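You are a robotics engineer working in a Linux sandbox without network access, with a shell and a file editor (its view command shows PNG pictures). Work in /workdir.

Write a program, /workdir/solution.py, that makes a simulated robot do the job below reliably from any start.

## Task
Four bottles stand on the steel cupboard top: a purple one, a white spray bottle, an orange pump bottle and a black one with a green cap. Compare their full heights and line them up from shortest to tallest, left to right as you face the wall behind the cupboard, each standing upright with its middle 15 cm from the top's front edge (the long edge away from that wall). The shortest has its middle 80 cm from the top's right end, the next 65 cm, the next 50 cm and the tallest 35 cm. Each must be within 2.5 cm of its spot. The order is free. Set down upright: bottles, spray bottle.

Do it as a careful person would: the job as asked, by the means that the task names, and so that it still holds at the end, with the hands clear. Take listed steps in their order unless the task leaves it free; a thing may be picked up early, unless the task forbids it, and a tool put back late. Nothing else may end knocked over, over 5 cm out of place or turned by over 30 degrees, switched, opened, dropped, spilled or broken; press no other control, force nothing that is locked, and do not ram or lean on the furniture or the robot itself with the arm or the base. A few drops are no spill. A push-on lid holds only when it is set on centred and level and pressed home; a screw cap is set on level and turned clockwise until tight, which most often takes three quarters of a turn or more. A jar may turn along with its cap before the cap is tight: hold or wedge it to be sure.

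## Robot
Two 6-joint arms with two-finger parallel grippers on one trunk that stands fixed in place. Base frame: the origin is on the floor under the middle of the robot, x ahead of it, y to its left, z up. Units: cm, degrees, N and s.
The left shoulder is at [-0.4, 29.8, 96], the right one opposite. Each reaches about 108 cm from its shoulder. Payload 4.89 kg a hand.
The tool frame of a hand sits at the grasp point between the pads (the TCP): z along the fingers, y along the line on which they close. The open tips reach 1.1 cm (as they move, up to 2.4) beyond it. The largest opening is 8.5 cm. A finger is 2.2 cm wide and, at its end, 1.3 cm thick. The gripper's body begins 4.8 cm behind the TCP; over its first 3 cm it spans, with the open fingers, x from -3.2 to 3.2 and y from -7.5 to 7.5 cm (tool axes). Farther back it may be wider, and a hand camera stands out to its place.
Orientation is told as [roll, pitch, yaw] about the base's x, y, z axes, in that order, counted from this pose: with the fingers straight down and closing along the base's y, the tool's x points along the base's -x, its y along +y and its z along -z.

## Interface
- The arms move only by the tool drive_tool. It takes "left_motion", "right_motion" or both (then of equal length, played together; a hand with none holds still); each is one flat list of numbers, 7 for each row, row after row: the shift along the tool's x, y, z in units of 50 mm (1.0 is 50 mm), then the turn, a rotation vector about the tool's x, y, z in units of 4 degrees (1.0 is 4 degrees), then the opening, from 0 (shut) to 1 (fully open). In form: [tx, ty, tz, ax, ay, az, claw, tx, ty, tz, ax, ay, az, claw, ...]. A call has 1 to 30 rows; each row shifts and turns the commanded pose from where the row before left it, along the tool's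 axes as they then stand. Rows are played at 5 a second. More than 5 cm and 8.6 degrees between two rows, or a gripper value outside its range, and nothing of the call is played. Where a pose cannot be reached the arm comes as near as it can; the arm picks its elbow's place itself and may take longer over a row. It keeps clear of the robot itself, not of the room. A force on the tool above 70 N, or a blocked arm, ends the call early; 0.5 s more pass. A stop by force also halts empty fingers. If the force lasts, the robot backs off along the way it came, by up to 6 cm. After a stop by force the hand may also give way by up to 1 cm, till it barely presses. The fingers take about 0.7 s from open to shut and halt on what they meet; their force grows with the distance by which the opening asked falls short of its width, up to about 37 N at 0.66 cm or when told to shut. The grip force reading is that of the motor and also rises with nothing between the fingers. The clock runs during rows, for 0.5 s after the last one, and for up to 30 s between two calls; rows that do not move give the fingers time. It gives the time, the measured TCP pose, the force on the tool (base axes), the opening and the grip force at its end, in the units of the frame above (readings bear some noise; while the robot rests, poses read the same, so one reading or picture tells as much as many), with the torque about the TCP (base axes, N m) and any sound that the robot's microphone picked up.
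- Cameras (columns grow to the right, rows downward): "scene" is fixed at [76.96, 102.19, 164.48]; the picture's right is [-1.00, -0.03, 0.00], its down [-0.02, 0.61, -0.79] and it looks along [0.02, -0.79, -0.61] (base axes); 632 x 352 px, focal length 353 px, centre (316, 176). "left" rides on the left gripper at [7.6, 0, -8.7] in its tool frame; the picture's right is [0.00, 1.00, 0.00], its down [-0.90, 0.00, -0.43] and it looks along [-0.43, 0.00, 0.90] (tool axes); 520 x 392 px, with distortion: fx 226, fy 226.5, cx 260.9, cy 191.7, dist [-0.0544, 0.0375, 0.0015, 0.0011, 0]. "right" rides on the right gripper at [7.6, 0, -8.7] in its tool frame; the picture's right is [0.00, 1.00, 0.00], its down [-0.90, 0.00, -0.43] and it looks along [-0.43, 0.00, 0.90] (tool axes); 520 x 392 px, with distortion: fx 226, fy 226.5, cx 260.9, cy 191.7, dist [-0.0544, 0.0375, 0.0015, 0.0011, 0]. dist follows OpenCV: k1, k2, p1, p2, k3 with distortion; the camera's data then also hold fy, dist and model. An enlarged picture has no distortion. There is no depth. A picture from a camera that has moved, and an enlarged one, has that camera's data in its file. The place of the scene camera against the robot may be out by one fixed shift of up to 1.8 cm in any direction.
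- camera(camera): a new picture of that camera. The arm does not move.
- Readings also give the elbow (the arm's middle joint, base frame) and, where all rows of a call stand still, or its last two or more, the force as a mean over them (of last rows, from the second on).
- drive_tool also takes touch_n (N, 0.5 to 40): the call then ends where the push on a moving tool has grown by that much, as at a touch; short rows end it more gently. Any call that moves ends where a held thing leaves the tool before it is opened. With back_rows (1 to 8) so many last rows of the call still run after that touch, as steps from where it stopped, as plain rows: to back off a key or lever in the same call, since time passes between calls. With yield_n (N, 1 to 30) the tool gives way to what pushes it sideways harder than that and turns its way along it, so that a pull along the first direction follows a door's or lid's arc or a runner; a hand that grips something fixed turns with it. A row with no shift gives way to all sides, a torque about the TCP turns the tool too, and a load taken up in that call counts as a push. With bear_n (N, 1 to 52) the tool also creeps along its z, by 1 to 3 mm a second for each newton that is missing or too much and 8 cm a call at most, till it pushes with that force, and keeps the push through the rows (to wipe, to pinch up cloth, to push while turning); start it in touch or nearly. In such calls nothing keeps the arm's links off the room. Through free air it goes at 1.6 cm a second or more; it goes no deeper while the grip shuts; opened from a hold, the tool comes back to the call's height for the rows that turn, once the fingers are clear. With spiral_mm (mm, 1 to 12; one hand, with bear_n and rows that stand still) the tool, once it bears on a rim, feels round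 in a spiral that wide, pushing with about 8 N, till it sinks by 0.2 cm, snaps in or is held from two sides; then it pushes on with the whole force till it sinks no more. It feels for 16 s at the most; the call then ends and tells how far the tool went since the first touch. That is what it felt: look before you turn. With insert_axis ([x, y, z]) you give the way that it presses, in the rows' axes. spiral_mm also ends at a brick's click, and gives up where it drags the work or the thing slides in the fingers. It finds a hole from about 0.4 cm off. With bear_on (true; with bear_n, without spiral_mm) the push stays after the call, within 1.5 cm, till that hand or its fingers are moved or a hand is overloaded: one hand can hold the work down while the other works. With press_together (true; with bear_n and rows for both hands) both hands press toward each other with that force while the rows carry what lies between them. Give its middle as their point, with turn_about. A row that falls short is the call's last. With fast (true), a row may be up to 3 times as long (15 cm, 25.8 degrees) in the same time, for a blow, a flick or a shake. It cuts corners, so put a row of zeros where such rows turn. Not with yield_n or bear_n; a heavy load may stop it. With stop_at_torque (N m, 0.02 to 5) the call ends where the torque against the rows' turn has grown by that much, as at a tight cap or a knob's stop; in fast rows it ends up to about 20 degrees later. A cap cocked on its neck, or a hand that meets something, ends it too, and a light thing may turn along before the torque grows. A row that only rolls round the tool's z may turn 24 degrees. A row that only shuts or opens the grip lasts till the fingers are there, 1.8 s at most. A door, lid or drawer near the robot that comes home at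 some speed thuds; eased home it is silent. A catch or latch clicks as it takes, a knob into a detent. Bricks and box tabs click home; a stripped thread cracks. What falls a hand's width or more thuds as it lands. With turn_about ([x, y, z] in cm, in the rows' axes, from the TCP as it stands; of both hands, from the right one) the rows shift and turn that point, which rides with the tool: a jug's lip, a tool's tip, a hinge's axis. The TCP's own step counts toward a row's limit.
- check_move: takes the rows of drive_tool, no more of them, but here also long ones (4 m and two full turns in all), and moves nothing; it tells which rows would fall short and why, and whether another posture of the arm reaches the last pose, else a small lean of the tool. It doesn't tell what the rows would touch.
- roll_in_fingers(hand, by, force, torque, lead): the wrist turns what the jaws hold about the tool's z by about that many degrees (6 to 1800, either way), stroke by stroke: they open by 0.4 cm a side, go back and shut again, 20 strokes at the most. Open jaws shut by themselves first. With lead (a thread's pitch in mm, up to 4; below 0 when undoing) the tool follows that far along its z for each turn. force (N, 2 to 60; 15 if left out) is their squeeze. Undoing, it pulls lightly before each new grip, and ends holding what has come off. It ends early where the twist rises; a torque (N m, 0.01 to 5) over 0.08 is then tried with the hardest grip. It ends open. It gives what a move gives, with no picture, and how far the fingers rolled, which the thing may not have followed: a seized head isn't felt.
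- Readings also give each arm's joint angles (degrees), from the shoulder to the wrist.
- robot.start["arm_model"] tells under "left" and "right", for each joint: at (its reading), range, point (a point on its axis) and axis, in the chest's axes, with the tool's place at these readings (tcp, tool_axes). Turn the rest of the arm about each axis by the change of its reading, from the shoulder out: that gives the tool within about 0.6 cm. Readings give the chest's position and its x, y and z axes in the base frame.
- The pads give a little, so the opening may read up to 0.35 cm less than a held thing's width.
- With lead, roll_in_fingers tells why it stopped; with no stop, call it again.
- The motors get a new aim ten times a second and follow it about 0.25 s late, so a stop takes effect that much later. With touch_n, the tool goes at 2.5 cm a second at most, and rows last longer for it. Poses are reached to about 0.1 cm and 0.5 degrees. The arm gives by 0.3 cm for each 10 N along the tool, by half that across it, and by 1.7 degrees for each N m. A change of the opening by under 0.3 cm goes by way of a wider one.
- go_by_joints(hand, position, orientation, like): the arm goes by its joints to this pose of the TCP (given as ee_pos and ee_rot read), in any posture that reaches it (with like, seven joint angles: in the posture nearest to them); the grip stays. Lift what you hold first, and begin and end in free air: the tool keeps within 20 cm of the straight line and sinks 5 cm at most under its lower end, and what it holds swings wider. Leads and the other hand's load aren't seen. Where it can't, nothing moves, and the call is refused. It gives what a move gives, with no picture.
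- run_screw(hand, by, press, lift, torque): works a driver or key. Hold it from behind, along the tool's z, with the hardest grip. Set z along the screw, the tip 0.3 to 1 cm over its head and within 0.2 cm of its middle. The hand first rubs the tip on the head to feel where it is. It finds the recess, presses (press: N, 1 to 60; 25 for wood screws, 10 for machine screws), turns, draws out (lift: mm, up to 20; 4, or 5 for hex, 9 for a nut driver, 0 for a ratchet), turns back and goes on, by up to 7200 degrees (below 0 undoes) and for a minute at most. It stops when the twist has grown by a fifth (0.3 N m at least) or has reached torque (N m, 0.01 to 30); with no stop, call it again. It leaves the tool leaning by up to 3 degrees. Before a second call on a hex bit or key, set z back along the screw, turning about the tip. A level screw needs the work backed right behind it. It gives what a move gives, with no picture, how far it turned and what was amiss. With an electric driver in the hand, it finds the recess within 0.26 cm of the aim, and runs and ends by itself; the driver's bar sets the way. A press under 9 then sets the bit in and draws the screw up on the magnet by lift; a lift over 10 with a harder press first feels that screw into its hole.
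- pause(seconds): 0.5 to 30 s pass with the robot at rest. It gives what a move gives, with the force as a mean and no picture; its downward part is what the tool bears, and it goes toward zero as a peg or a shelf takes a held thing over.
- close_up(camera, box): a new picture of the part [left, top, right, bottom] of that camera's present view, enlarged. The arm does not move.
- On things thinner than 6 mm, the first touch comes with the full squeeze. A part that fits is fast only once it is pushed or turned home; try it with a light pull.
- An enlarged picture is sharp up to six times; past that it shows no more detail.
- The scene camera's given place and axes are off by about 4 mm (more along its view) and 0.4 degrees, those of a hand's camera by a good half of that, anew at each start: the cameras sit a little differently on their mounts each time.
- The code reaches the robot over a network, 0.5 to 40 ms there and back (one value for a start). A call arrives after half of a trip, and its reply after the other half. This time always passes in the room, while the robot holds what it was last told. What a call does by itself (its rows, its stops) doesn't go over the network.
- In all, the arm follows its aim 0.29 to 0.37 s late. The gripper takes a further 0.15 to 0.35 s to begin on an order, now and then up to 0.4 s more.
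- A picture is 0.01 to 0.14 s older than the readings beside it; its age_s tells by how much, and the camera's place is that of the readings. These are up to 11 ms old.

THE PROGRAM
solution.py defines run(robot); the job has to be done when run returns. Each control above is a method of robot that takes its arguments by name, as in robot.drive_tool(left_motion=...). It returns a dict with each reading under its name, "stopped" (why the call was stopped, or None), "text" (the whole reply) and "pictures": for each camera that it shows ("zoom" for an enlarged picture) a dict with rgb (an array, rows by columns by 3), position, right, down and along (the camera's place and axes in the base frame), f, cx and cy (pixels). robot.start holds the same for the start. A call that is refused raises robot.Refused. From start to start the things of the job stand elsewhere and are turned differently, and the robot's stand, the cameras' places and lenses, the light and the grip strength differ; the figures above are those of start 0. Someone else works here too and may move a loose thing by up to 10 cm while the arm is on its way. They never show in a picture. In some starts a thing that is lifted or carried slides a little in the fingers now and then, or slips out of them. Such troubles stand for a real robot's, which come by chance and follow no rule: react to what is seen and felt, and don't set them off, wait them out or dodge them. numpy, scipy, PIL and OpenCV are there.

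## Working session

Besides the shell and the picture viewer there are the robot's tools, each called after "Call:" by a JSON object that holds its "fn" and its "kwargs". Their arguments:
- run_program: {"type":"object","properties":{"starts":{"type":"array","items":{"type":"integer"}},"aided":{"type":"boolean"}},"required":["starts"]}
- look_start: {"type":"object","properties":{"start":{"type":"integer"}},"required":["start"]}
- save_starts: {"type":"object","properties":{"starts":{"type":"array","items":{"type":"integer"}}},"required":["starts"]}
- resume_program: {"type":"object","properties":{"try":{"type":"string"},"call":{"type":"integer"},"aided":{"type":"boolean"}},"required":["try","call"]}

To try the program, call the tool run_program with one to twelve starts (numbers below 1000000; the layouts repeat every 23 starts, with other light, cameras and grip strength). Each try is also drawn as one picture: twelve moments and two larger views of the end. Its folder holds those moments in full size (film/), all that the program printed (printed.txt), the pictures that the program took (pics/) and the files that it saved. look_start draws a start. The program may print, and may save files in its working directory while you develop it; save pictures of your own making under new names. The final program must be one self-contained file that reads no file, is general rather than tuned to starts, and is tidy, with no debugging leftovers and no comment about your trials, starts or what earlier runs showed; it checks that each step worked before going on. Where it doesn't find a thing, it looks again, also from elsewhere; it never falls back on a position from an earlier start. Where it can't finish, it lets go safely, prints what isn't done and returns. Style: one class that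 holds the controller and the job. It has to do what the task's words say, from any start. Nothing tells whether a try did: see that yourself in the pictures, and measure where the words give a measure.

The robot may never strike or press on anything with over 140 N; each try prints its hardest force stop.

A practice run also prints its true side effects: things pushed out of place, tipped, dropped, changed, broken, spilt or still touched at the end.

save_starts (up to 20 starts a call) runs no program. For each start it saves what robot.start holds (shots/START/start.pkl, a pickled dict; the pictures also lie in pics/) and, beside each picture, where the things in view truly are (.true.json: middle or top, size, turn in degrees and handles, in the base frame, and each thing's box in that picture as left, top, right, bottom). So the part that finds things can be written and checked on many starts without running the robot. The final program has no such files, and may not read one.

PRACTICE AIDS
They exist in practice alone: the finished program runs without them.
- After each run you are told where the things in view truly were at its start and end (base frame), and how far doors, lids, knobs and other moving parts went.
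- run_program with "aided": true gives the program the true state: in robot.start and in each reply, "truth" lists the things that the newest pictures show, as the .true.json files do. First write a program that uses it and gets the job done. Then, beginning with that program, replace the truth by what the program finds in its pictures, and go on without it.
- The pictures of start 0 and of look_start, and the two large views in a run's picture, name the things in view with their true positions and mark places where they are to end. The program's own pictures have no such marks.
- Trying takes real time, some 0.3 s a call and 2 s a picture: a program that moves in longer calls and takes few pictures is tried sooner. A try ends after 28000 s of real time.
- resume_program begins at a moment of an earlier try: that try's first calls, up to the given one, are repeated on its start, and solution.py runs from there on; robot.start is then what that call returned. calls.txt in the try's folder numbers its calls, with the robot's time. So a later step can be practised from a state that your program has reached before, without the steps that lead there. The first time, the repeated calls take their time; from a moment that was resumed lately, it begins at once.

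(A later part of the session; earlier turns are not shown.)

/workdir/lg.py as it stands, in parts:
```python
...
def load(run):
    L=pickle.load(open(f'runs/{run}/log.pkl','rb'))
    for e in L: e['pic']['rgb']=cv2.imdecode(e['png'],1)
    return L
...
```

Call:
{"fn": "run_program", "kwargs": {"starts": [2001,2003,2005,2007,2009,2011,2013,2015,2017,2019,2021,2023], "aided": false}}

```text
start 2001: the program ran to its end; ended at 387 s after 246 calls; force stops 0; side effects: none; picture: runs/024_start2001/film.png
truly, at the start (base frame, cm): hand wash bottle middle [89.9, -10.7, 96.8], turned 90.0 degrees; steel cupboard top top [84.2, 0.0, 90.0], turned -90.0 degrees; black disinfectant bottle middle [86.9, -49.4, 99.5], turned 140.0 degrees; bathroom cleaner bottle middle [97.2, 48.6, 101.5], turned 90.0 degrees; spray bottle middle [105.0, -14.3, 103.5], turned 90.0 degrees; bottle cap middle [86.9, -49.4, 108.4], turned 140.0 degrees; hand wash bottle pump middle [89.9, -11.7, 105.8], slid to -0.0 (shut 0.0, open 1.3)
truly, at the end (base frame, cm): hand wash bottle middle [68.9, 19.9, 96.8], turned 91.0 degrees; steel cupboard top top [84.2, 0.0, 90.0], turned -90.0 degrees; black disinfectant bottle middle [68.8, 5.0, 99.5], turned 140.0 degrees; bathroom cleaner bottle middle [69.0, -9.9, 101.5], turned 90.0 degrees; spray bottle middle [68.4, -24.9, 103.5], turned 90.0 degrees; spray bottle trigger middle [68.4, -28.6, 112.5], turned to -0.0 degrees (shut 0.0, open 20.0); bottle cap middle [69.0, -9.9, 111.6], turned 90.0 degrees; hand wash bottle pump middle [68.9, 18.9, 105.8], slid to -0.0 (shut 0.0, open 1.3); bottle cap middle [68.8, 5.0, 108.4], turned 140.0 degrees
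truly, parts that move: hand wash bottle pump slides from 0 (shut) to 13 (open) mm: -0 at the start, -0 to -0 on the way, -0 at the end; spray bottle trigger turns from 0 (shut) to 20 (open) degrees: -0 at the start, -0 to -0 on the way, -0 at the end; left steel cupboard sliding door slides from 0 (shut) to 440 (open) mm: 0 at the start, 0 to 0 on the way, 0 at the end
Heights: pump 16.2 cm, black 18.9 cm, purple 23.0 cm, spray 26.5 cm
The bottles stand in their row.

start 2003: the program ran to its end; ended at 426 s after 272 calls; force stops 0; side effects: none; picture: runs/024_start2003/film.png
truly, at the start (base frame, cm): hand wash bottle middle [101.6, -19.6, 96.8], turned 90.0 degrees; steel cupboard top top [84.2, 5.0, 90.0], turned -90.0 degrees; black disinfectant bottle middle [81.5, -15.6, 99.5], turned 72.0 degrees; bathroom cleaner bottle middle [85.0, 36.8, 101.5], turned 90.0 degrees; spray bottle middle [89.0, 8.4, 103.5], turned 90.0 degrees; bottle cap middle [85.0, 36.8, 111.6], turned 90.0 degrees; spray bottle trigger middle [89.0, 4.8, 112.5], turned to -0.0 degrees (shut 0.0, open 20.0); bottle cap middle [81.5, -15.6, 108.4], turned 72.0 degrees
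truly, at the end (base frame, cm): hand wash bottle middle [68.9, 24.6, 96.8], turned 90.0 degrees; steel cupboard top top [84.2, 5.0, 90.0], turned -90.0 degrees; black disinfectant bottle middle [69.2, 9.5, 99.5], turned 72.0 degrees; bathroom cleaner bottle middle [69.0, -5.1, 101.5], turned 90.0 degrees; spray bottle middle [68.9, -20.4, 103.5], turned 90.0 degrees; spray bottle trigger middle [68.9, -24.1, 112.5], turned to -0.0 degrees (shut 0.0, open 20.0); hand wash bottle pump middle [68.9, 23.6, 105.8], slid to -0.0 (shut 0.0, open 1.3); bottle cap middle [69.2, 9.5, 108.4], turned 72.0 degrees; bottle cap middle [69.0, -5.1, 111.6], turned 90.0 degrees
truly, parts that move: spray bottle trigger turns from 0 (shut) to 20 (open) degrees: -0 at the start, -0 to -0 on the way, -0 at the end; hand wash bottle pump slides from 0 (shut) to 13 (open) mm: -0 at the start, -0 to -0 on the way, -0 at the end; right steel cupboard sliding door slides from 0 (shut) to 440 (open) mm: 0 at the start, 0 to 0 on the way, 0 at the end; left steel cupboard sliding door slides from 0 (shut) to 440 (open) mm: 0 at the start, 0 to 0 on the way, 0 at the end
Heights: pump 16.5 cm, black 19.1 cm, purple 23.1 cm, spray 26.8 cm
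The spray bottle seems to have been moved.
The bottles stand in their row.

start 2005: the program ran to its end; ended at 397 s after 257 calls; force stops 0; side effects: none; picture: runs/024_start2005/film.png
truly, at the start (base frame, cm): hand wash bottle middle [83.9, 0.2, 96.8], turned 90.0 degrees; steel cupboard top top [89.2, 10.0, 90.0], turned -90.0 degrees; black disinfectant bottle middle [105.5, -10.4, 99.5], turned -20.0 degrees; bathroom cleaner bottle middle [96.8, 32.4, 101.5], turned 90.0 degrees; spray bottle middle [104.3, 15.2, 103.5], turned 90.0 degrees; bottle cap middle [96.8, 32.4, 111.6], turned 90.0 degrees; hand wash bottle pump middle [83.9, -0.8, 105.8], slid to -0.0 (shut 0.0, open 1.3)
truly, at the end (base frame, cm): hand wash bottle middle [74.0, 30.2, 96.8], turned 86.0 degrees; steel cupboard top top [89.2, 10.0, 90.0], turned -90.0 degrees; black disinfectant bottle middle [73.9, 15.1, 99.5], turned -39.0 degrees; bathroom cleaner bottle middle [74.1, 0.4, 101.5], turned 89.0 degrees; spray bottle middle [73.8, -14.8, 103.5], turned 90.0 degrees; spray bottle trigger middle [73.8, -18.5, 112.5], turned to -0.0 degrees (shut 0.0, open 20.0); bottle cap middle [73.9, 15.1, 108.4], turned -39.0 degrees; hand wash bottle pump middle [73.9, 29.3, 105.8], slid to -0.0 (shut 0.0, open 1.3); bottle cap middle [74.1, 0.4, 111.6], turned 89.0 degrees
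truly, parts that move: hand wash bottle pump slides from 0 (shut) to 13 (open) mm: -0 at the start, -0 to -0 on the way, -0 at the end; spray bottle trigger turns from 0 (shut) to 20 (open) degrees: -0 at the start, -0 to -0 on the way, -0 at the end; left steel cupboard sliding door slides from 0 (shut) to 440 (open) mm: 0 at the start, 0 to 0 on the way, 0 at the end
Heights: pump 16.8 cm, black 19.4 cm, purple 23.5 cm, spray 27.2 cm
The bottles stand in their row.

start 2007: the program ran to its end; ended at 372 s after 246 calls; force stops 0; side effects: none; picture: runs/024_start2007/film.png
truly, at the start (base frame, cm): hand wash bottle middle [74.9, -3.1, 96.8], turned 90.0 degrees; steel cupboard top top [84.2, 5.0, 90.0], turned -90.0 degrees; black disinfectant bottle middle [76.0, -45.3, 99.5], turned 150.0 degrees; bathroom cleaner bottle middle [77.9, 25.4, 101.5], turned 90.0 degrees; spray bottle middle [78.0, -16.4, 103.5], turned 90.0 degrees; spray bottle trigger middle [78.0, -20.0, 112.5], turned to -0.0 degrees (shut 0.0, open 20.0); bottle cap middle [76.0, -45.3, 108.4], turned 150.0 degrees; hand wash bottle pump middle [74.9, -4.1, 105.8], slid to -0.0 (shut 0.0, open 1.3)
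truly, at the end (base frame, cm): hand wash bottle middle [69.4, 25.1, 96.8], turned 91.0 degrees; steel cupboard top top [84.2, 5.0, 90.0], turned -90.0 degrees; black disinfectant bottle middle [69.3, 9.9, 99.5], turned 151.0 degrees; bathroom cleaner bottle middle [69.3, -5.0, 101.5], turned 93.0 degrees; spray bottle middle [69.1, -20.3, 103.5], turned 90.0 degrees; spray bottle trigger middle [69.1, -24.0, 112.5], turned to -0.0 degrees (shut 0.0, open 20.0); hand wash bottle pump middle [69.4, 24.1, 105.8], slid to -0.0 (shut 0.0, open 1.3); bottle cap middle [69.3, 9.9, 108.4], turned 151.0 degrees; bottle cap middle [69.3, -5.0, 111.6], turned 93.0 degrees
truly, parts that move: spray bottle trigger turns from 0 (shut) to 20 (open) degrees: -0 at the start, -0 to -0 on the way, -0 at the end; hand wash bottle pump slides from 0 (shut) to 13 (open) mm: -0 at the start, -0 to -0 on the way, -0 at the end; left steel cupboard sliding door slides from 0 (shut) to 440 (open) mm: 0 at the start, 0 to 0 on the way, 0 at the end
Heights: pump 16.8 cm, black 18.9 cm, purple 23.5 cm, spray 27.0 cm
The purple bottle has slid in the fingers by 0.7 cm; gripping it anew.
The bottles stand in their row.

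start 2009: the program ran to its end; ended at 402 s after 255 calls; force stops 0; side effects: none; picture: runs/024_start2009/film.png
truly, at the start (base frame, cm): hand wash bottle middle [74.8, 0.2, 96.8], turned 90.0 degrees; steel cupboard top top [84.2, 0.0, 90.0], turned -90.0 degrees; black disinfectant bottle middle [81.0, -23.6, 99.5], turned 60.0 degrees; bathroom cleaner bottle middle [85.2, 55.8, 101.5], turned 90.0 degrees; spray bottle middle [99.3, 33.8, 103.5], turned 90.0 degrees; hand wash bottle pump middle [74.8, -0.8, 105.8], slid to -0.0 (shut 0.0, open 1.3); bottle cap middle [81.0, -23.6, 108.4], turned 60.0 degrees
truly, at the end (base frame, cm): hand wash bottle middle [69.3, 19.9, 96.8], turned 91.0 degrees; steel cupboard top top [84.2, 0.0, 90.0], turned -90.0 degrees; black disinfectant bottle middle [69.1, 5.0, 99.5], turned 60.0 degrees; bathroom cleaner bottle middle [69.4, -10.0, 101.5], turned 90.0 degrees; spray bottle middle [69.1, -25.1, 103.5], turned 90.0 degrees; spray bottle trigger middle [69.1, -28.8, 112.5], turned to -0.0 degrees (shut 0.0, open 20.0); bottle cap middle [69.4, -10.0, 111.6], turned 90.0 degrees; hand wash bottle pump middle [69.3, 18.9, 105.8], slid to -0.0 (shut 0.0, open 1.3); bottle cap middle [69.1, 5.0, 108.4], turned 60.0 degrees
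truly, parts that move: hand wash bottle pump slides from 0 (shut) to 13 (open) mm: -0 at the start, -0 to -0 on the way, -0 at the end; spray bottle trigger turns from 0 (shut) to 20 (open) degrees: -0 at the start, -0 to -0 on the way, -0 at the end; left steel cupboard sliding door slides from 0 (shut) to 440 (open) mm: 0 at the start, 0 to 0 on the way, 0 at the end
Heights: pump 16.6 cm, black 19.2 cm, purple 23.0 cm, spray 27.0 cm
The bottles stand in their row.

start 2011: the program ran to its end; ended at 414 s after 262 calls; force stops 0; side effects: none; picture: runs/024_start2011/film.png
truly, at the start (base frame, cm): hand wash bottle middle [99.8, -25.2, 96.8], turned 90.0 degrees; steel cupboard top top [84.2, 10.0, 90.0], turned -90.0 degrees; black disinfectant bottle middle [96.3, -42.3, 99.5], turned -124.0 degrees; bathroom cleaner bottle middle [78.4, 49.1, 101.5], turned 90.0 degrees; spray bottle middle [86.2, -5.2, 103.5], turned 90.0 degrees; bottle cap middle [78.4, 49.1, 111.6], turned 90.0 degrees
truly, at the end (base frame, cm): hand wash bottle middle [69.2, 30.0, 96.8], turned 90.0 degrees; steel cupboard top top [84.2, 10.0, 90.0], turned -90.0 degrees; black disinfectant bottle middle [69.0, 14.8, 99.5], turned -124.0 degrees; bathroom cleaner bottle middle [69.3, -0.1, 101.5], turned 90.0 degrees; spray bottle middle [69.1, -15.3, 103.5], turned 90.0 degrees; spray bottle trigger middle [69.1, -19.0, 112.5], turned to -0.0 degrees (shut 0.0, open 20.0); bottle cap middle [69.0, 14.8, 108.4], turned -124.0 degrees; hand wash bottle pump middle [69.2, 29.0, 105.8], slid to -0.0 (shut 0.0, open 1.3); bottle cap middle [69.3, -0.1, 111.6], turned 90.0 degrees
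truly, parts that move: spray bottle trigger turns from 0 (shut) to 20 (open) degrees: -0 at the start, -0 to -0 on the way, -0 at the end; hand wash bottle pump slides from 0 (shut) to 13 (open) mm: -0 at the start, -0 to -0 on the way, -0 at the end; right steel cupboard sliding door slides from 0 (shut) to 440 (open) mm: 0 at the start, 0 to 0 on the way, 0 at the end; left steel cupboard sliding door slides from 0 (shut) to 440 (open) mm: 0 at the start, 0 to 0 on the way, 0 at the end
Heights: pump 16.4 cm, black 18.9 cm, purple 23.1 cm, spray 26.8 cm
The bottles stand in their row.

start 2013: the program ran to its end; ended at 404 s after 256 calls; force stops 0; side effects: none; picture: runs/024_start2013/film.png
truly, at the start (base frame, cm): hand wash bottle middle [90.8, -1.6, 96.8], turned 90.0 degrees; steel cupboard top top [84.2, 0.0, 90.0], turned -90.0 degrees; black disinfectant bottle middle [73.5, -37.3, 99.5], turned -114.0 degrees; bathroom cleaner bottle middle [76.6, 32.0, 101.5], turned 90.0 degrees; spray bottle middle [103.1, 16.7, 103.5], turned 90.0 degrees; bottle cap middle [76.6, 32.0, 111.6], turned 90.0 degrees; bottle cap middle [73.5, -37.3, 108.4], turned -114.0 degrees
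truly, at the end (base frame, cm): hand wash bottle middle [68.8, 19.9, 96.8], turned 90.0 degrees; steel cupboard top top [84.2, 0.0, 90.0], turned -90.0 degrees; black disinfectant bottle middle [68.7, 5.0, 99.5], turned -114.0 degrees; bathroom cleaner bottle middle [68.8, -10.1, 101.5], turned 90.0 degrees; spray bottle middle [68.5, -24.9, 103.5], turned 99.0 degrees; spray bottle trigger middle [69.1, -28.5, 112.5], turned to -0.0 degrees (shut 0.0, open 20.0); bottle cap middle [68.8, -10.1, 111.6], turned 90.0 degrees; hand wash bottle pump middle [68.8, 19.0, 105.8], slid to -0.0 (shut 0.0, open 1.3); bottle cap middle [68.7, 5.0, 108.4], turned -114.0 degrees
truly, parts that move: hand wash bottle pump slides from 0 (shut) to 13 (open) mm: -0 at the start, -0 to -0 on the way, -0 at the end; spray bottle trigger turns from 0 (shut) to 20 (open) degrees: -0 at the start, -0 to -0 on the way, -0 at the end; left steel cupboard sliding door slides from 0 (shut) to 440 (open) mm: 0 at the start, 0 to 0 on the way, 0 at the end
Heights: pump 16.5 cm, black 19.3 cm, purple 23.2 cm, spray 26.7 cm
The bottles stand in their row.

start 2015: the program ran to its end; ended at 423 s after 267 calls; force stops 0; side effects: none; picture: runs/024_start2015/film.png
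truly, at the start (base frame, cm): hand wash bottle middle [90.3, -38.5, 96.8], turned 90.0 degrees; steel cupboard top top [84.2, 10.0, 90.0], turned -90.0 degrees; black disinfectant bottle middle [71.8, -44.0, 99.5], turned -91.0 degrees; bathroom cleaner bottle middle [99.1, 14.5, 101.5], turned 90.0 degrees; spray bottle middle [99.2, -8.0, 103.5], turned 90.0 degrees
truly, at the end (base frame, cm): hand wash bottle middle [69.0, 30.0, 96.8], turned 90.0 degrees; steel cupboard top top [84.2, 10.0, 90.0], turned -90.0 degrees; black disinfectant bottle middle [68.9, 15.0, 99.5], turned -91.0 degrees; bathroom cleaner bottle middle [69.2, 0.0, 101.5], turned 90.0 degrees; spray bottle middle [68.8, -15.1, 103.5], turned 90.0 degrees; spray bottle trigger middle [68.8, -18.8, 112.5], turned to -0.0 degrees (shut 0.0, open 20.0); bottle cap middle [68.9, 15.0, 108.4], turned -91.0 degrees; hand wash bottle pump middle [69.0, 29.0, 105.8], slid to -0.0 (shut 0.0, open 1.3); bottle cap middle [69.2, 0.0, 111.6], turned 90.0 degrees
truly, parts that move: hand wash bottle pump slides from 0 (shut) to 13 (open) mm: -0 at the start, -0 to -0 on the way, -0 at the end; spray bottle trigger turns from 0 (shut) to 20 (open) degrees: -0 at the start, -0 to -0 on the way, -0 at the end; right steel cupboard sliding door slides from 0 (shut) to 440 (open) mm: 0 at the start, 0 to 0 on the way, 0 at the end; left steel cupboard sliding door slides from 0 (shut) to 440 (open) mm: 0 at the start, 0 to 0 on the way, 0 at the end
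Heights: pump 16.3 cm, black 18.9 cm, purple 23.1 cm, spray 26.8 cm
The black bottle has slid in the fingers by 1.5 cm; gripping it anew.
The bottles stand in their row.

start 2017: the program ran to its end; ended at 424 s after 283 calls; force stops 0; side effects: none; picture: runs/024_start2017/film.png
truly, at the start (base frame, cm): hand wash bottle middle [81.8, -22.0, 96.8], turned 90.0 degrees; steel cupboard top top [89.2, 0.0, 90.0], turned -90.0 degrees; black disinfectant bottle middle [98.8, -8.2, 99.5], turned -66.0 degrees; bathroom cleaner bottle middle [103.0, 36.2, 101.5], turned 90.0 degrees; spray bottle middle [96.1, 30.0, 103.5], turned 90.0 degrees; hand wash bottle pump middle [81.8, -23.0, 105.8], slid to -0.0 (shut 0.0, open 1.3)
truly, at the end (base frame, cm): hand wash bottle middle [73.7, 20.3, 96.8], turned 86.0 degrees; steel cupboard top top [89.2, 0.0, 90.0], turned -90.0 degrees; black disinfectant bottle middle [74.0, 5.2, 99.5], turned -66.0 degrees; bathroom cleaner bottle middle [74.1, -9.8, 101.5], turned 91.0 degrees; spray bottle middle [73.5, -25.0, 103.5], turned 90.0 degrees; spray bottle trigger middle [73.5, -28.7, 112.5], turned to -0.0 degrees (shut 0.0, open 20.0); bottle cap middle [74.1, -9.8, 111.6], turned 91.0 degrees; hand wash bottle pump middle [73.6, 19.3, 105.8], slid to -0.0 (shut 0.0, open 1.3); bottle cap middle [74.0, 5.2, 108.4], turned -66.0 degrees
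truly, parts that move: hand wash bottle pump slides from 0 (shut) to 13 (open) mm: -0 at the start, -0 to -0 on the way, -0 at the end; spray bottle trigger turns from 0 (shut) to 20 (open) degrees: -0 at the start, -0 to -0 on the way, -0 at the end; right steel cupboard sliding door slides from 0 (shut) to 440 (open) mm: 0 at the start, 0 to 0 on the way, 0 at the end; left steel cupboard sliding door slides from 0 (shut) to 440 (open) mm: 0 at the start, 0 to 0 on the way, 0 at the end
Heights: pump 16.3 cm, black 19.0 cm, purple 23.2 cm, spray 26.9 cm
The pump bottle has slid in the fingers by 1.6 cm; gripping it anew.
The purple bottle has slid in the fingers by 0.4 cm; gripping it anew.
The bottles stand in their row.

start 2019: the program ran to its end; ended at 592 s after 399 calls; force stops 0; side effects: none; picture: runs/024_start2019/film.png
truly, at the start (base frame, cm): hand wash bottle middle [99.0, 4.1, 96.8], turned 90.0 degrees; steel cupboard top top [84.2, 10.0, 90.0], turned -90.0 degrees; black disinfectant bottle middle [69.5, -28.4, 99.5], turned -86.0 degrees; bathroom cleaner bottle middle [100.0, 25.2, 101.5], turned 90.0 degrees; spray bottle middle [78.9, 27.2, 103.5], turned 90.0 degrees; bottle cap middle [69.5, -28.4, 108.4], turned -86.0 degrees; spray bottle trigger middle [78.9, 23.6, 112.5], turned to -0.0 degrees (shut 0.0, open 20.0)
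truly, at the end (base frame, cm): hand wash bottle middle [68.7, 29.8, 96.8], turned 95.0 degrees; steel cupboard top top [84.2, 10.0, 90.0], turned -90.0 degrees; black disinfectant bottle middle [69.0, 14.8, 99.5], turned -84.0 degrees; bathroom cleaner bottle middle [69.1, -0.3, 101.5], turned 90.0 degrees; spray bottle middle [70.2, -15.9, 103.5], turned 89.0 degrees; spray bottle trigger middle [70.1, -19.6, 112.5], turned to -0.0 degrees (shut 0.0, open 20.0); bottle cap middle [69.0, 14.8, 108.4], turned -84.0 degrees; hand wash bottle pump middle [68.8, 28.9, 105.8], slid to -0.0 (shut 0.0, open 1.3); bottle cap middle [69.1, -0.3, 111.6], turned 90.0 degrees
truly, parts that move: spray bottle trigger turns from 0 (shut) to 20 (open) degrees: -0 at the start, -0 to -0 on the way, -0 at the end; hand wash bottle pump slides from 0 (shut) to 13 (open) mm: -0 at the start, -0 to -0 on the way, -0 at the end; left steel cupboard sliding door slides from 0 (shut) to 440 (open) mm: 0 at the start, 0 to 0 on the way, 0 at the end
Heights: pump 16.5 cm, black 19.5 cm, purple 23.0 cm, spray 26.7 cm
The spray bottle has slid in the fingers by 0.9 cm; gripping it anew.
The spray bottle has slipped out of the fingers.
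The spray bottle has slid in the fingers by 1.9 cm; gripping it anew.
The spray bottle has slid in the fingers by 0.9 cm; gripping it anew.
The pump bottle has slid in the fingers by 1.4 cm; gripping it anew.
The pump bottle has slid in the fingers by 1.0 cm; gripping it anew.
The pump bottle has slid in the fingers by 1.0 cm; gripping it anew.
The black bottle has slid in the fingers by 1.6 cm; gripping it anew.
The bottles stand in their row.

start 2021: the program ran to its end; ended at 501 s after 313 calls; force stops 0; side effects: none; picture: runs/024_start2021/film.png
truly, at the start (base frame, cm): hand wash bottle middle [75.7, -8.0, 96.8], turned 90.0 degrees; steel cupboard top top [84.2, 0.0, 90.0], turned -90.0 degrees; black disinfectant bottle middle [92.0, -14.9, 99.5], turned -15.0 degrees; bathroom cleaner bottle middle [95.3, 31.3, 101.5], turned 90.0 degrees; spray bottle middle [85.1, 18.0, 103.5], turned 90.0 degrees; spray bottle trigger middle [85.1, 14.4, 112.5], turned to -0.0 degrees (shut 0.0, open 20.0); hand wash bottle pump middle [75.7, -9.0, 105.8], slid to -0.0 (shut 0.0, open 1.3)
truly, at the end (base frame, cm): hand wash bottle middle [68.8, 20.1, 96.8], turned 91.0 degrees; steel cupboard top top [84.2, 0.0, 90.0], turned -90.0 degrees; black disinfectant bottle middle [68.9, 5.1, 99.5], turned -15.0 degrees; bathroom cleaner bottle middle [69.3, -10.0, 101.5], turned 90.0 degrees; spray bottle middle [68.8, -25.1, 103.5], turned 92.0 degrees; spray bottle trigger middle [68.9, -28.8, 112.5], turned to -0.0 degrees (shut 0.0, open 20.0); bottle cap middle [69.3, -10.0, 111.6], turned 90.0 degrees; hand wash bottle pump middle [68.8, 19.1, 105.8], slid to -0.0 (shut 0.0, open 1.3); bottle cap middle [68.9, 5.1, 108.4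], turned -15.0 degrees
truly, parts that move: spray bottle trigger turns from 0 (shut) to 20 (open) degrees: -0 at the start, -0 to -0 on the way, -0 at the end; hand wash bottle pump slides from 0 (shut) to 13 (open) mm: -0 at the start, -0 to -0 on the way, -0 at the end; left steel cupboard sliding door slides from 0 (shut) to 440 (open) mm: 0 at the start, 0 to 0 on the way, 0 at the end
Heights: pump 16.5 cm, black 19.0 cm, purple 23.1 cm, spray 26.9 cm
The spray bottle has slid in the fingers by 0.3 cm; gripping it anew.
The pump bottle has slid in the fingers by 1.1 cm; gripping it anew.
The bottles stand in their row.

start 2023: the program ran to its end; ended at 295 s after 183 calls; force stops 0; side effects: spray tipped; picture: runs/024_start2023/film.png
truly, at the start (base frame, cm): hand wash bottle middle [99.1, 11.3, 96.8], turned 90.0 degrees; steel cupboard top top [89.2, 5.0, 90.0], turned -90.0 degrees; black disinfectant bottle middle [94.2, -24.1, 99.5], turned -139.0 degrees; bathroom cleaner bottle middle [75.8, 37.5, 101.5], turned 90.0 degrees; spray bottle middle [107.1, 15.7, 103.5], turned 90.0 degrees; bottle cap middle [75.8, 37.5, 111.6], turned 90.0 degrees
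truly, at the end (base frame, cm): hand wash bottle middle [99.1, 11.3, 96.8], turned 90.0 degrees; steel cupboard top top [89.2, 5.0, 90.0], turned -90.0 degrees; black disinfectant bottle middle [73.7, 10.1, 99.5], turned -138.0 degrees; bathroom cleaner bottle middle [74.2, -5.1, 101.5], turned 90.0 degrees; spray bottle middle [105.8, 20.5, 92.7], turned 34.0 degrees; bottle cap middle [73.7, 10.1, 108.4], turned -138.0 degrees; bottle cap middle [74.2, -5.1, 111.6], turned 90.0 degrees
truly, parts that move: hand wash bottle pump slides from 0 (shut) to 13 (open) mm: -0 at the start, -0 to -0 on the way, -0 at the end; spray bottle trigger turns from 0 (shut) to 20 (open) degrees: -0 at the start, -0 to -0 on the way, -0 at the end
Heights: pump 16.7 cm, black 19.2 cm, purple 23.0 cm, spray 27.0 cm
The spray bottle has slipped out of the fingers.
Not done: pump, spray not set upright on its spot.
```

View /workdir/runs/024_start2023/film.png

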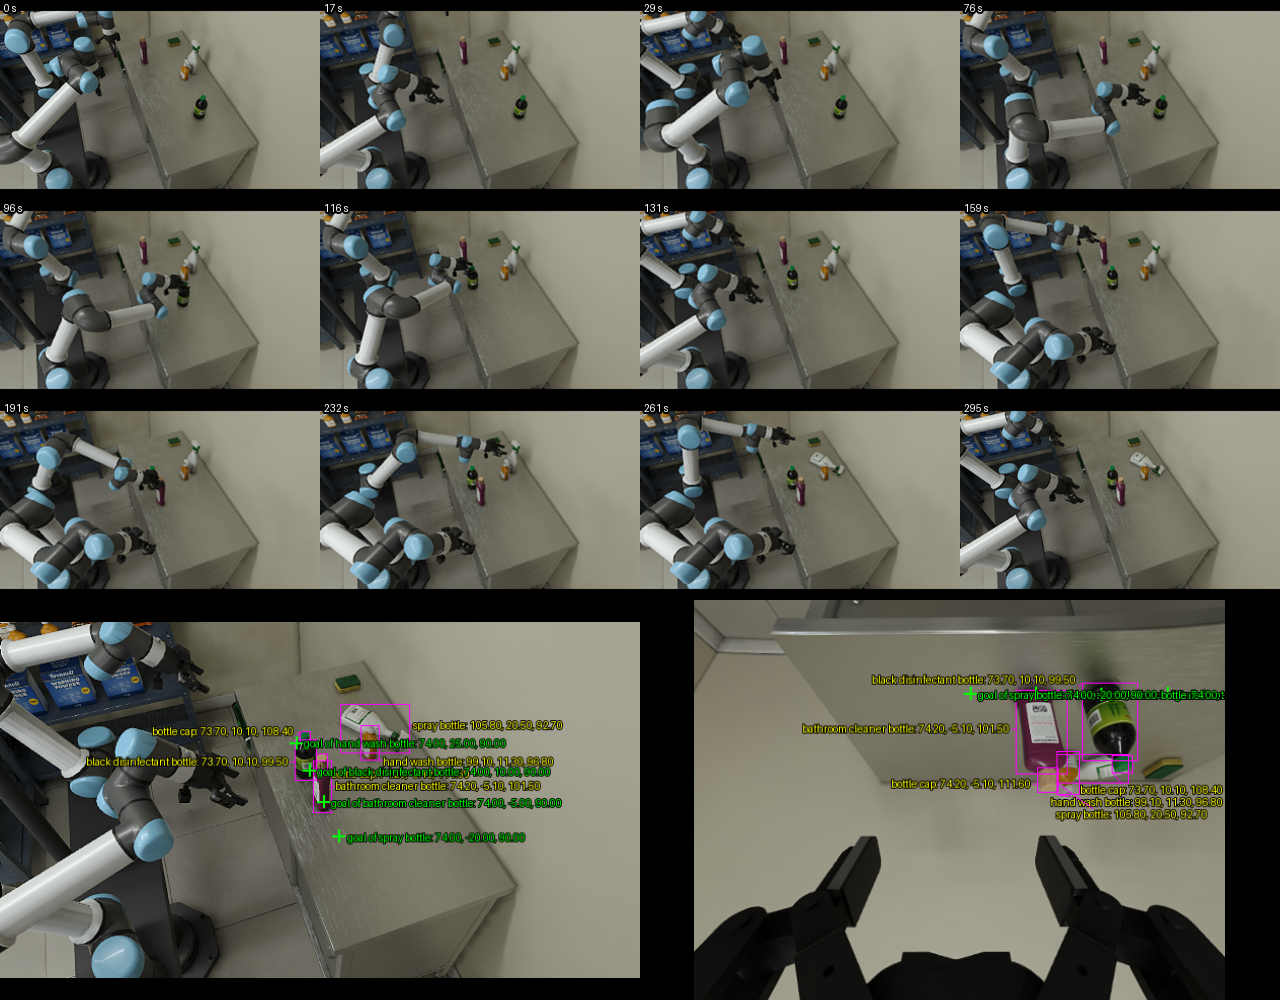

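```bash
cd /workdir/runs/024_start2023 && sed -n 118,160p calls.txt | cut -c1-260; ls pics | tail -60 | grep png | tr '\n' ' '; cat ../../lg.py
```

```text
118 197.4 s pause
119 201.5 s drive_tool
120 201.5 s camera
121 203.1 s drive_tool
122 205.9 s drive_tool
123 208.7 s drive_tool
124 209.7 s pause
125 209.7 s camera
126 210.8 s pause
127 210.8 s camera
128 219.9 s drive_tool
129 224.3 s drive_tool
130 224.3 s camera
131 226.5 s drive_tool
132 226.5 s camera
133 226.6 s camera
134 228.1 s drive_tool
135 229.7 s drive_tool
136 229.7 s camera
137 229.9 s camera
138 231.9 s drive_tool
139 231.9 s camera
140 232.1 s camera
141 233.8 s drive_tool
142 235.4 s drive_tool
143 235.4 s camera
144 235.6 s camera
145 237.1 s drive_tool
146 239.1 s drive_tool
147 239.1 s camera
148 239.2 s camera
149 241.5 s drive_tool
150 243.1 s drive_tool
151 244.3 s drive_tool
152 244.3 s camera
153 246.2 s drive_tool
154 246.2 s camera
155 246.3 s camera
156 249.7 s drive_tool
157 249.7 s camera
158 249.8 s camera
159 253.8 s drive_tool
160 255.3 s pause
125_left.png 127_right.png 128_left.png 131_right.png 132_left.png 142_left.png 148_left.png 150_right.png 154_right.png 156_right.png 157_left.png 160_right.png 161_left.png 164_right.png 165_left.png 168_right.png 169_left.png 172_right.png 173_left.png 178_left.png 180_right.png 181_left.png 183_right.png 184_left.png 194_left.png 196_right.png 200_left.png 203_left.png 207_right.png 210_right.png import pickle,cv2,numpy as np
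def load(run):
    L=pickle.load(open(f'runs/{run}/log.pkl','rb'))
    for e in L: e['pic']['rgb']=cv2.imdecode(e['png'],1)
    return L
def sheet(ims,cols,fn,scale=1):
    ims=[cv2.resize(i,(int(520*scale),int(392*scale))) for i in ims]
    while len(ims)%cols: ims.append(ims[0]*0)
    cv2.imwrite(fn,np.vstack([np.hstack(ims[i:i+cols]) for i in range(0,len(ims),cols)]))
def up(e):
    im=e['pic']['rgb'][:,:,::-1]
    im=(im if e['cam']=='scene' else im[::-1,::-1]).copy()
    cv2.putText(im,e['tag']+' '+e['cam'],(5,20),0,.6,(0,255,255),1); return im
```

```bash
cd /workdir/runs/024_start2023 && sed -n 158,170p calls.txt; python3 - <<'E'
import cv2,numpy as np,json
fs=['169_left','173_left','178_left','181_left','184_left','194_left','180_right','183_right','196_right']
ims=[]
for f in fs:
    im=cv2.imread(f'pics/{f}.png')[::-1,::-1].copy(); cv2.putText(im,f,(5,20),0,.6,(0,255,255),1); ims.append(im)
    j=json.load(open(f'pics/{f}.json')); print(f,np.round(j['position'],1),np.round(j['along'],2))
cv2.imwrite('/workdir/v_2023.png',np.vstack([np.hstack(ims[i:i+3]) for i in (0,3,6)]))
E
```

```text
158 249.8 s camera
159 253.8 s drive_tool
160 255.3 s pause
161 256.8 s pause
162 260.8 s drive_tool
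163 262.6 s drive_tool
164 265.6 s drive_tool
165 268.4 s drive_tool
166 269.4 s pause
167 269.5 s camera
168 270.5 s pause
169 270.5 s camera
170 278.7 s drive_tool
169_left [ 91.4  18.5 106.2] [ 0.98 -0.17  0.06]
173_left [ 96.6  17.5 104.2] [ 0.98 -0.17  0.06]
178_left [ 96.5  17.6 105.3] [ 0.98 -0.17  0.06]
181_left [ 96.6  17.6 106.7] [ 0.98 -0.17  0.06]
184_left [ 96.2  23.9 106.7] [ 0.98 -0.17  0.06]
194_left [ 34.5  22.  131.3] [ 0.93 -0.   -0.38]
180_right [ 39.9 -57.4 135.2] [ 0.82  0.43 -0.38]
183_right [ 39.9 -57.4 135.3] [ 0.82  0.43 -0.38]
196_right [ 34.6 -22.  131.3] [ 0.92  0.   -0.38]
```

View /workdir/v_2023.png

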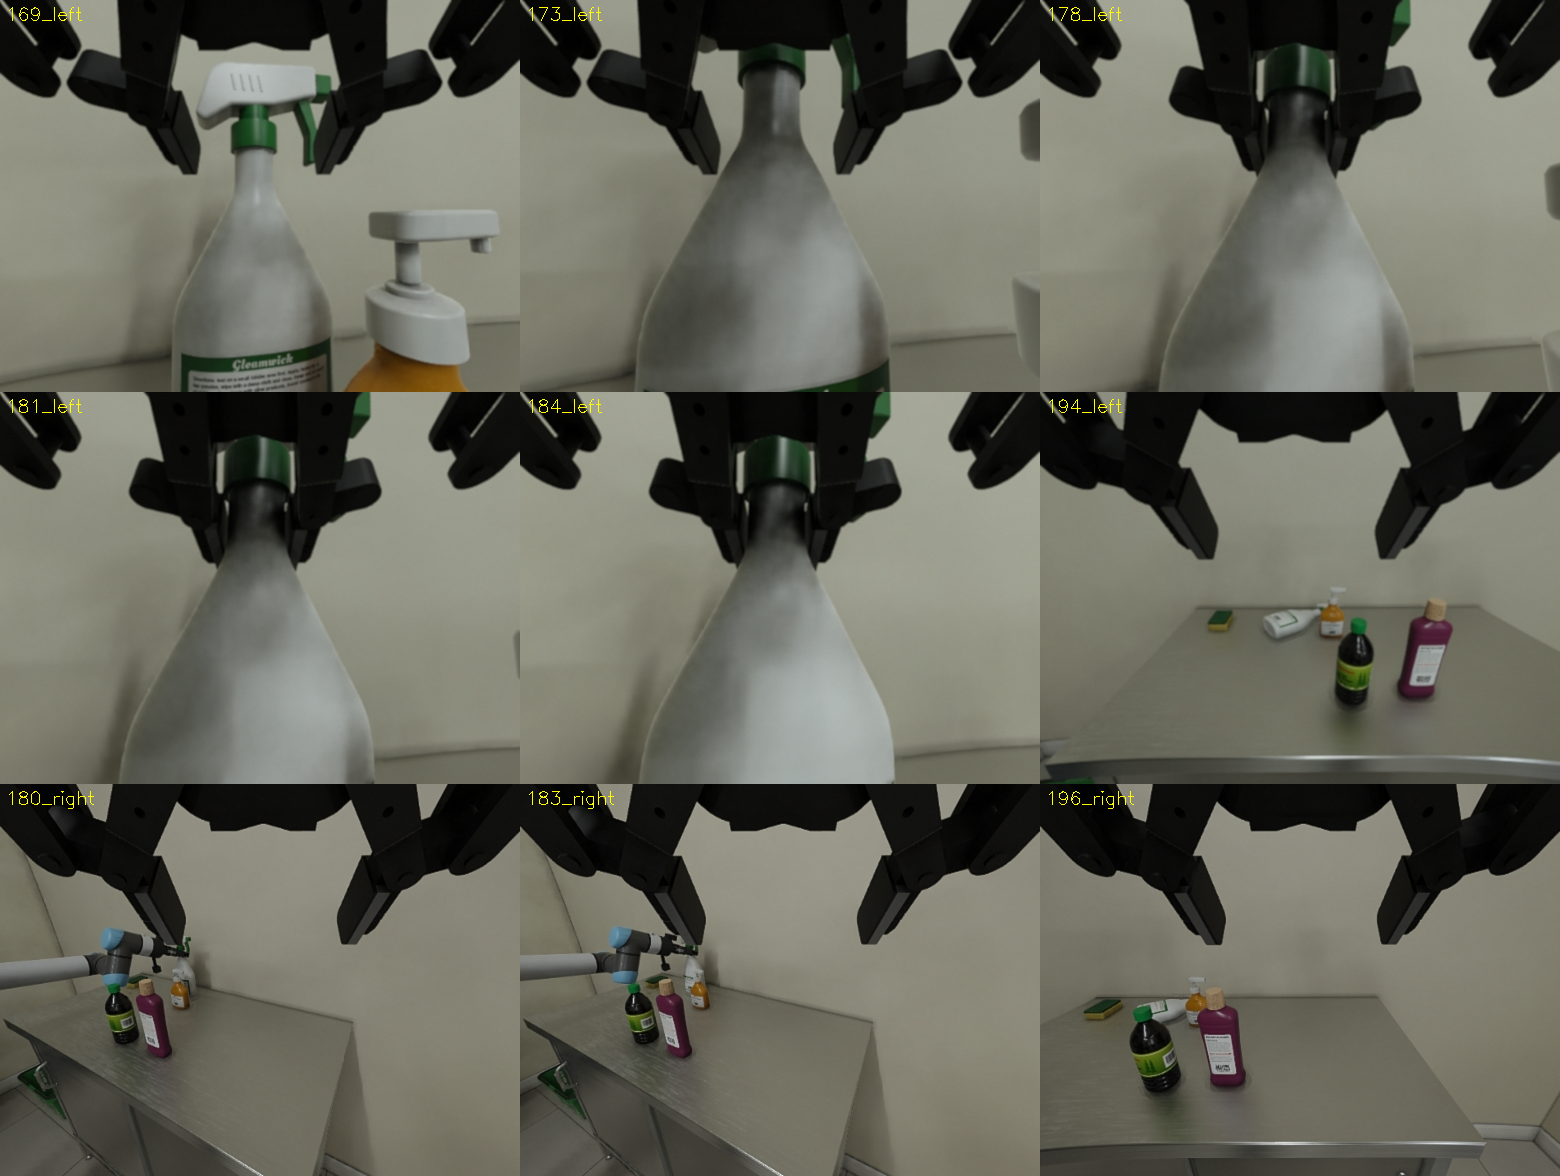

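```bash
cd /workdir && grep -l "slipped out" runs/*/printed.txt; echo; grep -h "slid in\|slipped" runs/023*/printed.txt runs/024*/printed.txt | sed 's/; gripping.*//' | sort | uniq -c; cat src/dev_trace.py; cat tr.sh
```

```text
runs/012_start0/printed.txt
runs/013_start3/printed.txt
runs/014_start14/printed.txt
runs/017_start505/printed.txt
runs/022_start505/printed.txt
runs/023_start1010/printed.txt
runs/023_start1313/printed.txt
runs/024_start2019/printed.txt
runs/024_start2023/printed.txt

      2 The black bottle has slid in the fingers by 1.5 cm
      1 The black bottle has slid in the fingers by 1.6 cm
      1 The pump bottle has slid in the fingers by 0.9 cm
      2 The pump bottle has slid in the fingers by 1.0 cm
      1 The pump bottle has slid in the fingers by 1.1 cm
      1 The pump bottle has slid in the fingers by 1.2 cm
      1 The pump bottle has slid in the fingers by 1.4 cm
      2 The pump bottle has slid in the fingers by 1.5 cm
      4 The pump bottle has slid in the fingers by 1.6 cm
      2 The purple bottle has slid in the fingers by 0.4 cm
      1 The purple bottle has slid in the fingers by 0.7 cm
      1 The purple bottle has slid in the fingers by 1.6 cm
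      2 The spray bottle has slid in the fingers by 0.3 cm
      1 The spray bottle has slid in the fingers by 0.6 cm
      1 The spray bottle has slid in the fingers by 0.7 cm
      3 The spray bottle has slid in the fingers by 0.9 cm
      1 The spray bottle has slid in the fingers by 1.8 cm
      1 The spray bottle has slid in the fingers by 1.9 cm
      4 The spray bottle has slipped out of the fingers.


import pickle, time, traceback
NAMES={'hand wash bottle':'pump','black disinfectant bottle':'black','bathroom cleaner bottle':'purple','spray bottle':'spray'}
class Dev(BottleRow):
    def __init__(s,robot):
        s.T={}; s.log=[]; s.tag='stock'; s.held=None; super().__init__(robot); s.upd(robot.start)
    def upd(s,rep):
        for t in rep.get('truth',[]):
            old=s.T.get(t['name'])
            if old and t['name'] in NAMES and NAMES[t['name']]!=s.held and np.linalg.norm(np.subtract(old['centre'],t['centre']))>0.6:
                print('   !!! TRULY MOVED',t['name'],old['centre'],old['yaw'],'->',t['centre'],t['yaw'],t['tilt'],s.tag,s.state['time'])
            s.T[t['name']]=t
    def err(s,n,place):
        t=[s.T[k] for k,v in NAMES.items() if v==n and k in s.T]
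        if not t or place is None: return str(None if place is None else np.round(place,1))
        t=t[0]; dy=0 if n=='black' else (place[2]-t['yaw']+90+90)%180-90
        return 'e(%.1f %.1f %.0f)'%(place[0]-t['centre'][0],place[1]-t['centre'][1],dy)+(' tilt%d'%t['tilt'] if t['tilt']>1 else '')
    def picture(s,hand):
        rep=s.robot.camera(camera=hand); pic=dict(rep['pictures'][hand]); s.upd(rep)
        s.log.append(dict(tag=s.tag,cam=hand,pic={k:v for k,v in pic.items() if k!='rgb'},png=cv2.imencode('.png',pic['rgb'])[1],truth=dict(s.T),seen=[t['name'] for t in rep.get('truth',[])],pose={h:s.pose[h].copy() for h in SIDE},places=dict(s.places),gap={h:s.state[h+'_finger_gap'] for h in SIDE}))
        return pic
    def call(s,control,**a):
        r=super().call(control,**a); s.upd(s.state)
        if r and "row's line" not in r: print('   !!! STOP',s.tag,r[:200])
        return r
    def move(s,hand,goal,step=3.5,**o):
        r=super().move(hand,goal,step,**o)
        if not r and not o: print('   !!! SHORT',s.tag,np.round(goal,1),np.round(s.pose[hand],1))
        return r
    def take_stock(s):
        super().take_stock(); t=s.T.get('steel cupboard top')
        print('STOCK top',s.top,'corner',np.round(s.corner,1),np.round(s.corner-[t['top'][0]-30.2,t['top'][1]-60],1) if t else '','ang %.2f'%np.degrees(np.arctan2(s.inward[1],s.inward[0])),s.length,{h:np.round(m,2).tolist() for h,m in s.mount.items()},[n+s.err(n,p) for n,p in s.places.items()])
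    def locate(s,views):
        r=super().locate(views); print('  locate',len(views),[n+s.err(n,s.place_of(p)) for n,p in r.items()]); return r
    def survey(s): s.tag='survey'; super().survey(); s.held=None
    def fetch(s,m):
        s.tag='in:'+m.name; print('MOVE t=%s'%s.state['time'],m.name,m.hand,m.tilt,m.yaw,m.run_up,'cost %.0f'%m.cost,np.round(s.places[m.name],1),'->',np.round(m.carry[-1][[0,1,4]],1)); super().fetch(m)
    def approach(s,m):
        r=super().approach(m)
        if not r: print('   !!! ABORT')
        return r
    def shows(s,n,st,V,*a):
        s.last=s.match(n,st[None],V)[:,0]; s.laststance=st; return super().shows(n,st,V,*a)
    def sight(s,m,d):
        old=s.places[m.name]; r=super().sight(m,d); s.log[-1]['d']=d; p,c,t=s.last
        print('   sight',d,s.err(m.name,s.place_of(s.laststance)),'shift %.1f'%s.apart(old,s.laststance),'p %.2f c %.2f pro %.0f'%(p/max(t,1),c/max(t,1),p),'' if r else '!!! NONE'); return r
    def carry(s,m): s.tag='carry:'+m.name; s.held=m.name; r=super().carry(m); s.tag='out:'+m.name; return r
    def hang(s,m,tw):
        r=super().hang(m,tw); t=[s.T[k] for k,v in NAMES.items() if v==m.name and k in s.T]
        print('   hang %.1f'%r,'gap',s.state[m.hand+'_finger_gap'],'Fz',s.state[m.hand+'_wrist_force'][2],('true %.1f'%(s.pose[m.hand][2]-THINGS[m.name]['grips'][m.tilt]-t[0]['foot_top_z'][0])+' '+s.err(m.name,(*s.pose[m.hand][:2],s.pose[m.hand][4]+tw))) if t else ''); return r
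    def st(s,tag,h):
        t=[s.T[k] for k,v in NAMES.items() if v==s.held and k in s.T]
        if t: t=t[0]; p=np.array(s.state[h+'_ee_pos']); print('   %-8s z %.1f gap %.2f F %s | rel %s foot %.1f tilt %d yaw %d'%(tag,p[2]-90,s.state[h+'_finger_gap'],s.state[h+'_wrist_force'],np.round(t['centre'][:2]-p[:2],1),t['foot_top_z'][0]-90,t['tilt'],t['yaw']))
    def give_way(s,h):
        p=s.pose[h].copy(); super().give_way(h); s.st('gave %.1f'%np.linalg.norm((s.pose[h]-p)[:2]),h)
    def set_down(s,m):
        r=super().set_down(m); print('   down',None if r is None else round(r,2),np.round(s.pose[m.hand][:2],1),'t',s.state['time']); return r
def run(robot):
    d=Dev(robot)
    try: d.run()
    except Exception: traceback.print_exc(); print('!!! CRASH',traceback.format_exc())
    pickle.dump(d.log,open('log.pkl','wb'))
    print('SUMMARY t',d.state['time'],'pics',len(d.log),[n+d.err(n,g) for n,g in d.goals.items()]); print((' '*99+chr(10))*40)
#!/bin/sh
# compact trace of slides
for f in "$@"; do echo "== $f"; grep -E '^MOVE|LOOSE|reshut|gave|down|!!!|The |SUMM|Not|Stopped' $f/printed.txt | sed 's/F \[[^]]*\]//; s/  */ /g; s/; gripping it anew.//; s/The \(.*\) bottle has slid in the fingers by/SLID/' | awk '/^MOVE/{printf "\n%s", substr($0,1,34); next} /LOOSE/{printf "\n  L%s", $2; next} /reshut/{printf " [%s %s %s %s t%s y%s]", $5,$8,$9,$10,$(NF-2),$NF; next} /gave/{printf " g%s(t%s)", $2,$(NF-2); next} /down/{printf " d%s", $2; next} {printf " %s", $0}' | sed 's/foot//g'; echo; done
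```

```bash
cd /workdir && for r in 012_start0 013_start3 014_start14 017_start505 023_start1010 023_start1313; do echo "=== $r"; grep -n "slipped out" runs/$r/printed.txt | cut -d: -f1 | while read n; do head -$n runs/$r/printed.txt | grep ^MOVE | tail -1; sed -n "$((n-5)),$((n+1))p" runs/$r/printed.txt | cut -c1-220; echo; done; done
```

```text
=== 012_start0
MOVE t=391.4 black right 32 0.0 22.0 cost 61 [ 86.9 -49.8   0. ] -> [69.   4.8  0. ]
   sight 5.5 e(0.6 0.0 0) shift 0.2 p 0.42 c 0.02 
   sight 0.0 e(0.3 0.0 0) shift 0.3 p 0.47 c 0.02 
   hang 0.1 gap 3.06 Fz -0.5 true 0.0 e(0.6 0.0 0)
   hang 3.7 gap 0.03 Fz 1.3 true 3.5 e(0.6 0.0 0)
   down None [ 87.5 -49.4] t 428.4
The black bottle has slipped out of the fingers.
   !!! STOP out:black stopped in row 1 (right hand): the held thing left the tool; the commanded pose is now the measured one

=== 013_start3
MOVE t=393.5 purple right 32 0.0 22.0 cost 53 [  69.5  -47.8 -180.6] -> [69.3 -9.8  0. ]
   hang 0.0 gap 3.5 Fz 0.1 true 0.0 e(0.1 -0.0 1)
   hang 0.0 gap 3.5 Fz -5.4 true 0.0 e(0.0 -0.0 1)
   hang 0.0 gap 3.5 Fz -4.6 true 0.0 e(-0.0 -0.0 1)
   hang 0.0 gap 3.5 Fz -5.3 true 0.0 e(0.0 0.0 1)
   down None [ 60.5 -32.3] t 435.2
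The purple bottle has slipped out of the fingers.
   !!! STOP out:purple stopped in row 4 (right hand): the held thing left the tool; the commanded pose is now the measured one

=== 014_start14
MOVE t=33.0 spray right 3 0.0 22.0 cost 33 [98.8 -7.8  1.5] -> [ 69. -15.   0.]
   sight 5.5 e(0.2 0.2 -1) shift 0.1 p 0.50 c 0.23 pro 18875 
   sight 0.0 e(0.2 0.3 -1) shift 0.1 p 0.03 c 0.00 pro 1938 
   hang -0.2 gap 3.08 Fz 0.8 true 0.0 e(0.2 0.2 -1)
   hang -0.1 gap 3.08 Fz -8.4 true 0.1 e(0.2 0.3 -1)
   down None [98.9 -7.9] t 94.7
The spray bottle has slipped out of the fingers.
  locate 2 ['purplee(-0.4 -0.2 -2)', 'blacke(-0.1 -0.1 0)', 'spraye(-0.8 0.1 7)', 'pumpe(-0.5 0.1 4)', 'sponge[105.2  35.   11.1]']

MOVE t=122.2 spray right 3 0.0 22.0 cost 33 [98.9 -7.9 -1.3] -> [ 69. -15.   0.]
   sight 0.0 e(0.4 0.2 -2) shift 0.1 p 0.03 c 0.00 pro 1952 
   hang -0.1 gap 3.08 Fz -0.5 true 0.0 e(0.4 0.2 -2)
   hang -0.4 gap 3.08 Fz -7.6 true 0.1 e(0.4 0.2 -2)
   hang -0.6 gap 3.08 Fz -8.7 true 0.0 e(0.5 0.3 -2)
   down None [ 90.2 -10.4] t 195.6
The spray bottle has slipped out of the fingers.
  locate 2 ['purplee(-0.4 -0.3 -1)', 'blacke(-0.0 -0.1 0)', 'spraye(-0.7 0.1 4)', 'pumpe(-0.4 0.0 3)', 'sponge[105.2  35.   11.4]']

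MOVE t=558.0 black right 58 0.0 22.0 cost 118 [ 71.6 -44.    0. ] -> [69. 15.  0.]
   down 0.41 [86.6 -4. ] t 709.6
The black bottle has slid in the fingers by 0.4 cm; gripping it anew.
   hang 0.3 gap 3.06 Fz 0.8 true 0.0 e(0.1 -0.0 0)
   hang 0.1 gap 3.06 Fz -5.0 true -0.1 e(-0.0 -0.1 0)
   down None [86.6 -2.2] t 723.4
The black bottle has slipped out of the fingers.
   !!! SHORT out:black [ 81.1   1.  122.6  58.  -30.1   0. ] [ 8.23e+01  1.00e-01  1.20e+02  5.78e+01 -2.97e+01  0.00e+00]

=== 017_start505
MOVE t=212.9 spray left 22 -10.0 22.0 cost 239 [106.8  15.7   0.5] -> [ 74. -20. -10.]
   hang 0.0 gap 3.07 Fz 0.9 true 0.0 e(0.3 0.2 -4)
   hang 0.1 gap 3.07 Fz -7.2 true 0.0 e(0.3 0.1 -4)
   hang 0.1 gap 3.07 Fz -8.0 true 0.1 e(0.2 0.1 -3)
   hang 0.0 gap 3.07 Fz -7.7 true 0.0 e(0.3 0.2 -3)
   down None [90.6 24.3] t 262.5
The spray bottle has slipped out of the fingers.
  locate 2 ['purplee(0.1 -0.0 1)', 'blacke(0.1 -0.1 0)', 'pumpe(0.2 -0.1 -11)', 'sponge[ 106.9   50.4 -165.8]']

=== 023_start1010
MOVE t=274.1 spray left 3 -30.0 22.0 cost 217 [101.1  12.7  -1.9] -> [ 69.  -25.2 -20. ]
   sight 5.5 e(0.2 0.0 -3) shift 0.0 p 0.81 c 0.07 pro 28472 
   sight 0.0 e(0.2 0.1 -3) shift 0.1 p 0.06 c 0.00 pro 3836 
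   hang -0.3 gap 3.06 Fz 2.2 true 0.0 e(0.3 0.1 -3)
   hang -0.1 gap 3.06 Fz -8.1 true 0.2 e(0.2 0.1 -3)
   down None [98.1 16.8] t 318.5
The spray bottle has slipped out of the fingers.
  locate 2 ['purplee(-0.2 -0.2 0)', 'blacke(-0.1 -0.2 0)', 'spraye(-0.0 -0.1 -3)', 'pumpe(-0.1 -0.2 -3)', 'sponge[105.6  56.9 -78.7]']

=== 023_start1313
MOVE t=181.7 spray right 3 0.0 22.0 cost 43 [88.7  8.6  0.5] -> [ 69.3 -20.    0. ]
   sight 5.5 e(0.2 0.2 -2) shift 0.1 p 0.59 c 0.18 pro 22060 
   sight 0.0 e(0.4 0.1 -2) shift 0.2 p 0.09 c 0.00 pro 5994 
   hang -0.1 gap 3.08 Fz 0.5 true 0.0 e(0.2 0.2 -2)
   hang 0.2 gap 3.08 Fz -8.5 true 0.2 e(0.1 0.3 -2)
   down None [83.8  3.3] t 230.4
The spray bottle has slipped out of the fingers.
  locate 2 ['purplee(-0.1 -0.1 -1)', 'blacke(0.1 -0.1 0)', 'spraye(-0.1 0.1 -0)', 'pumpe(-0.1 -0.1 -2)', 'sponge[105.7  37.9 -80.3]']
```

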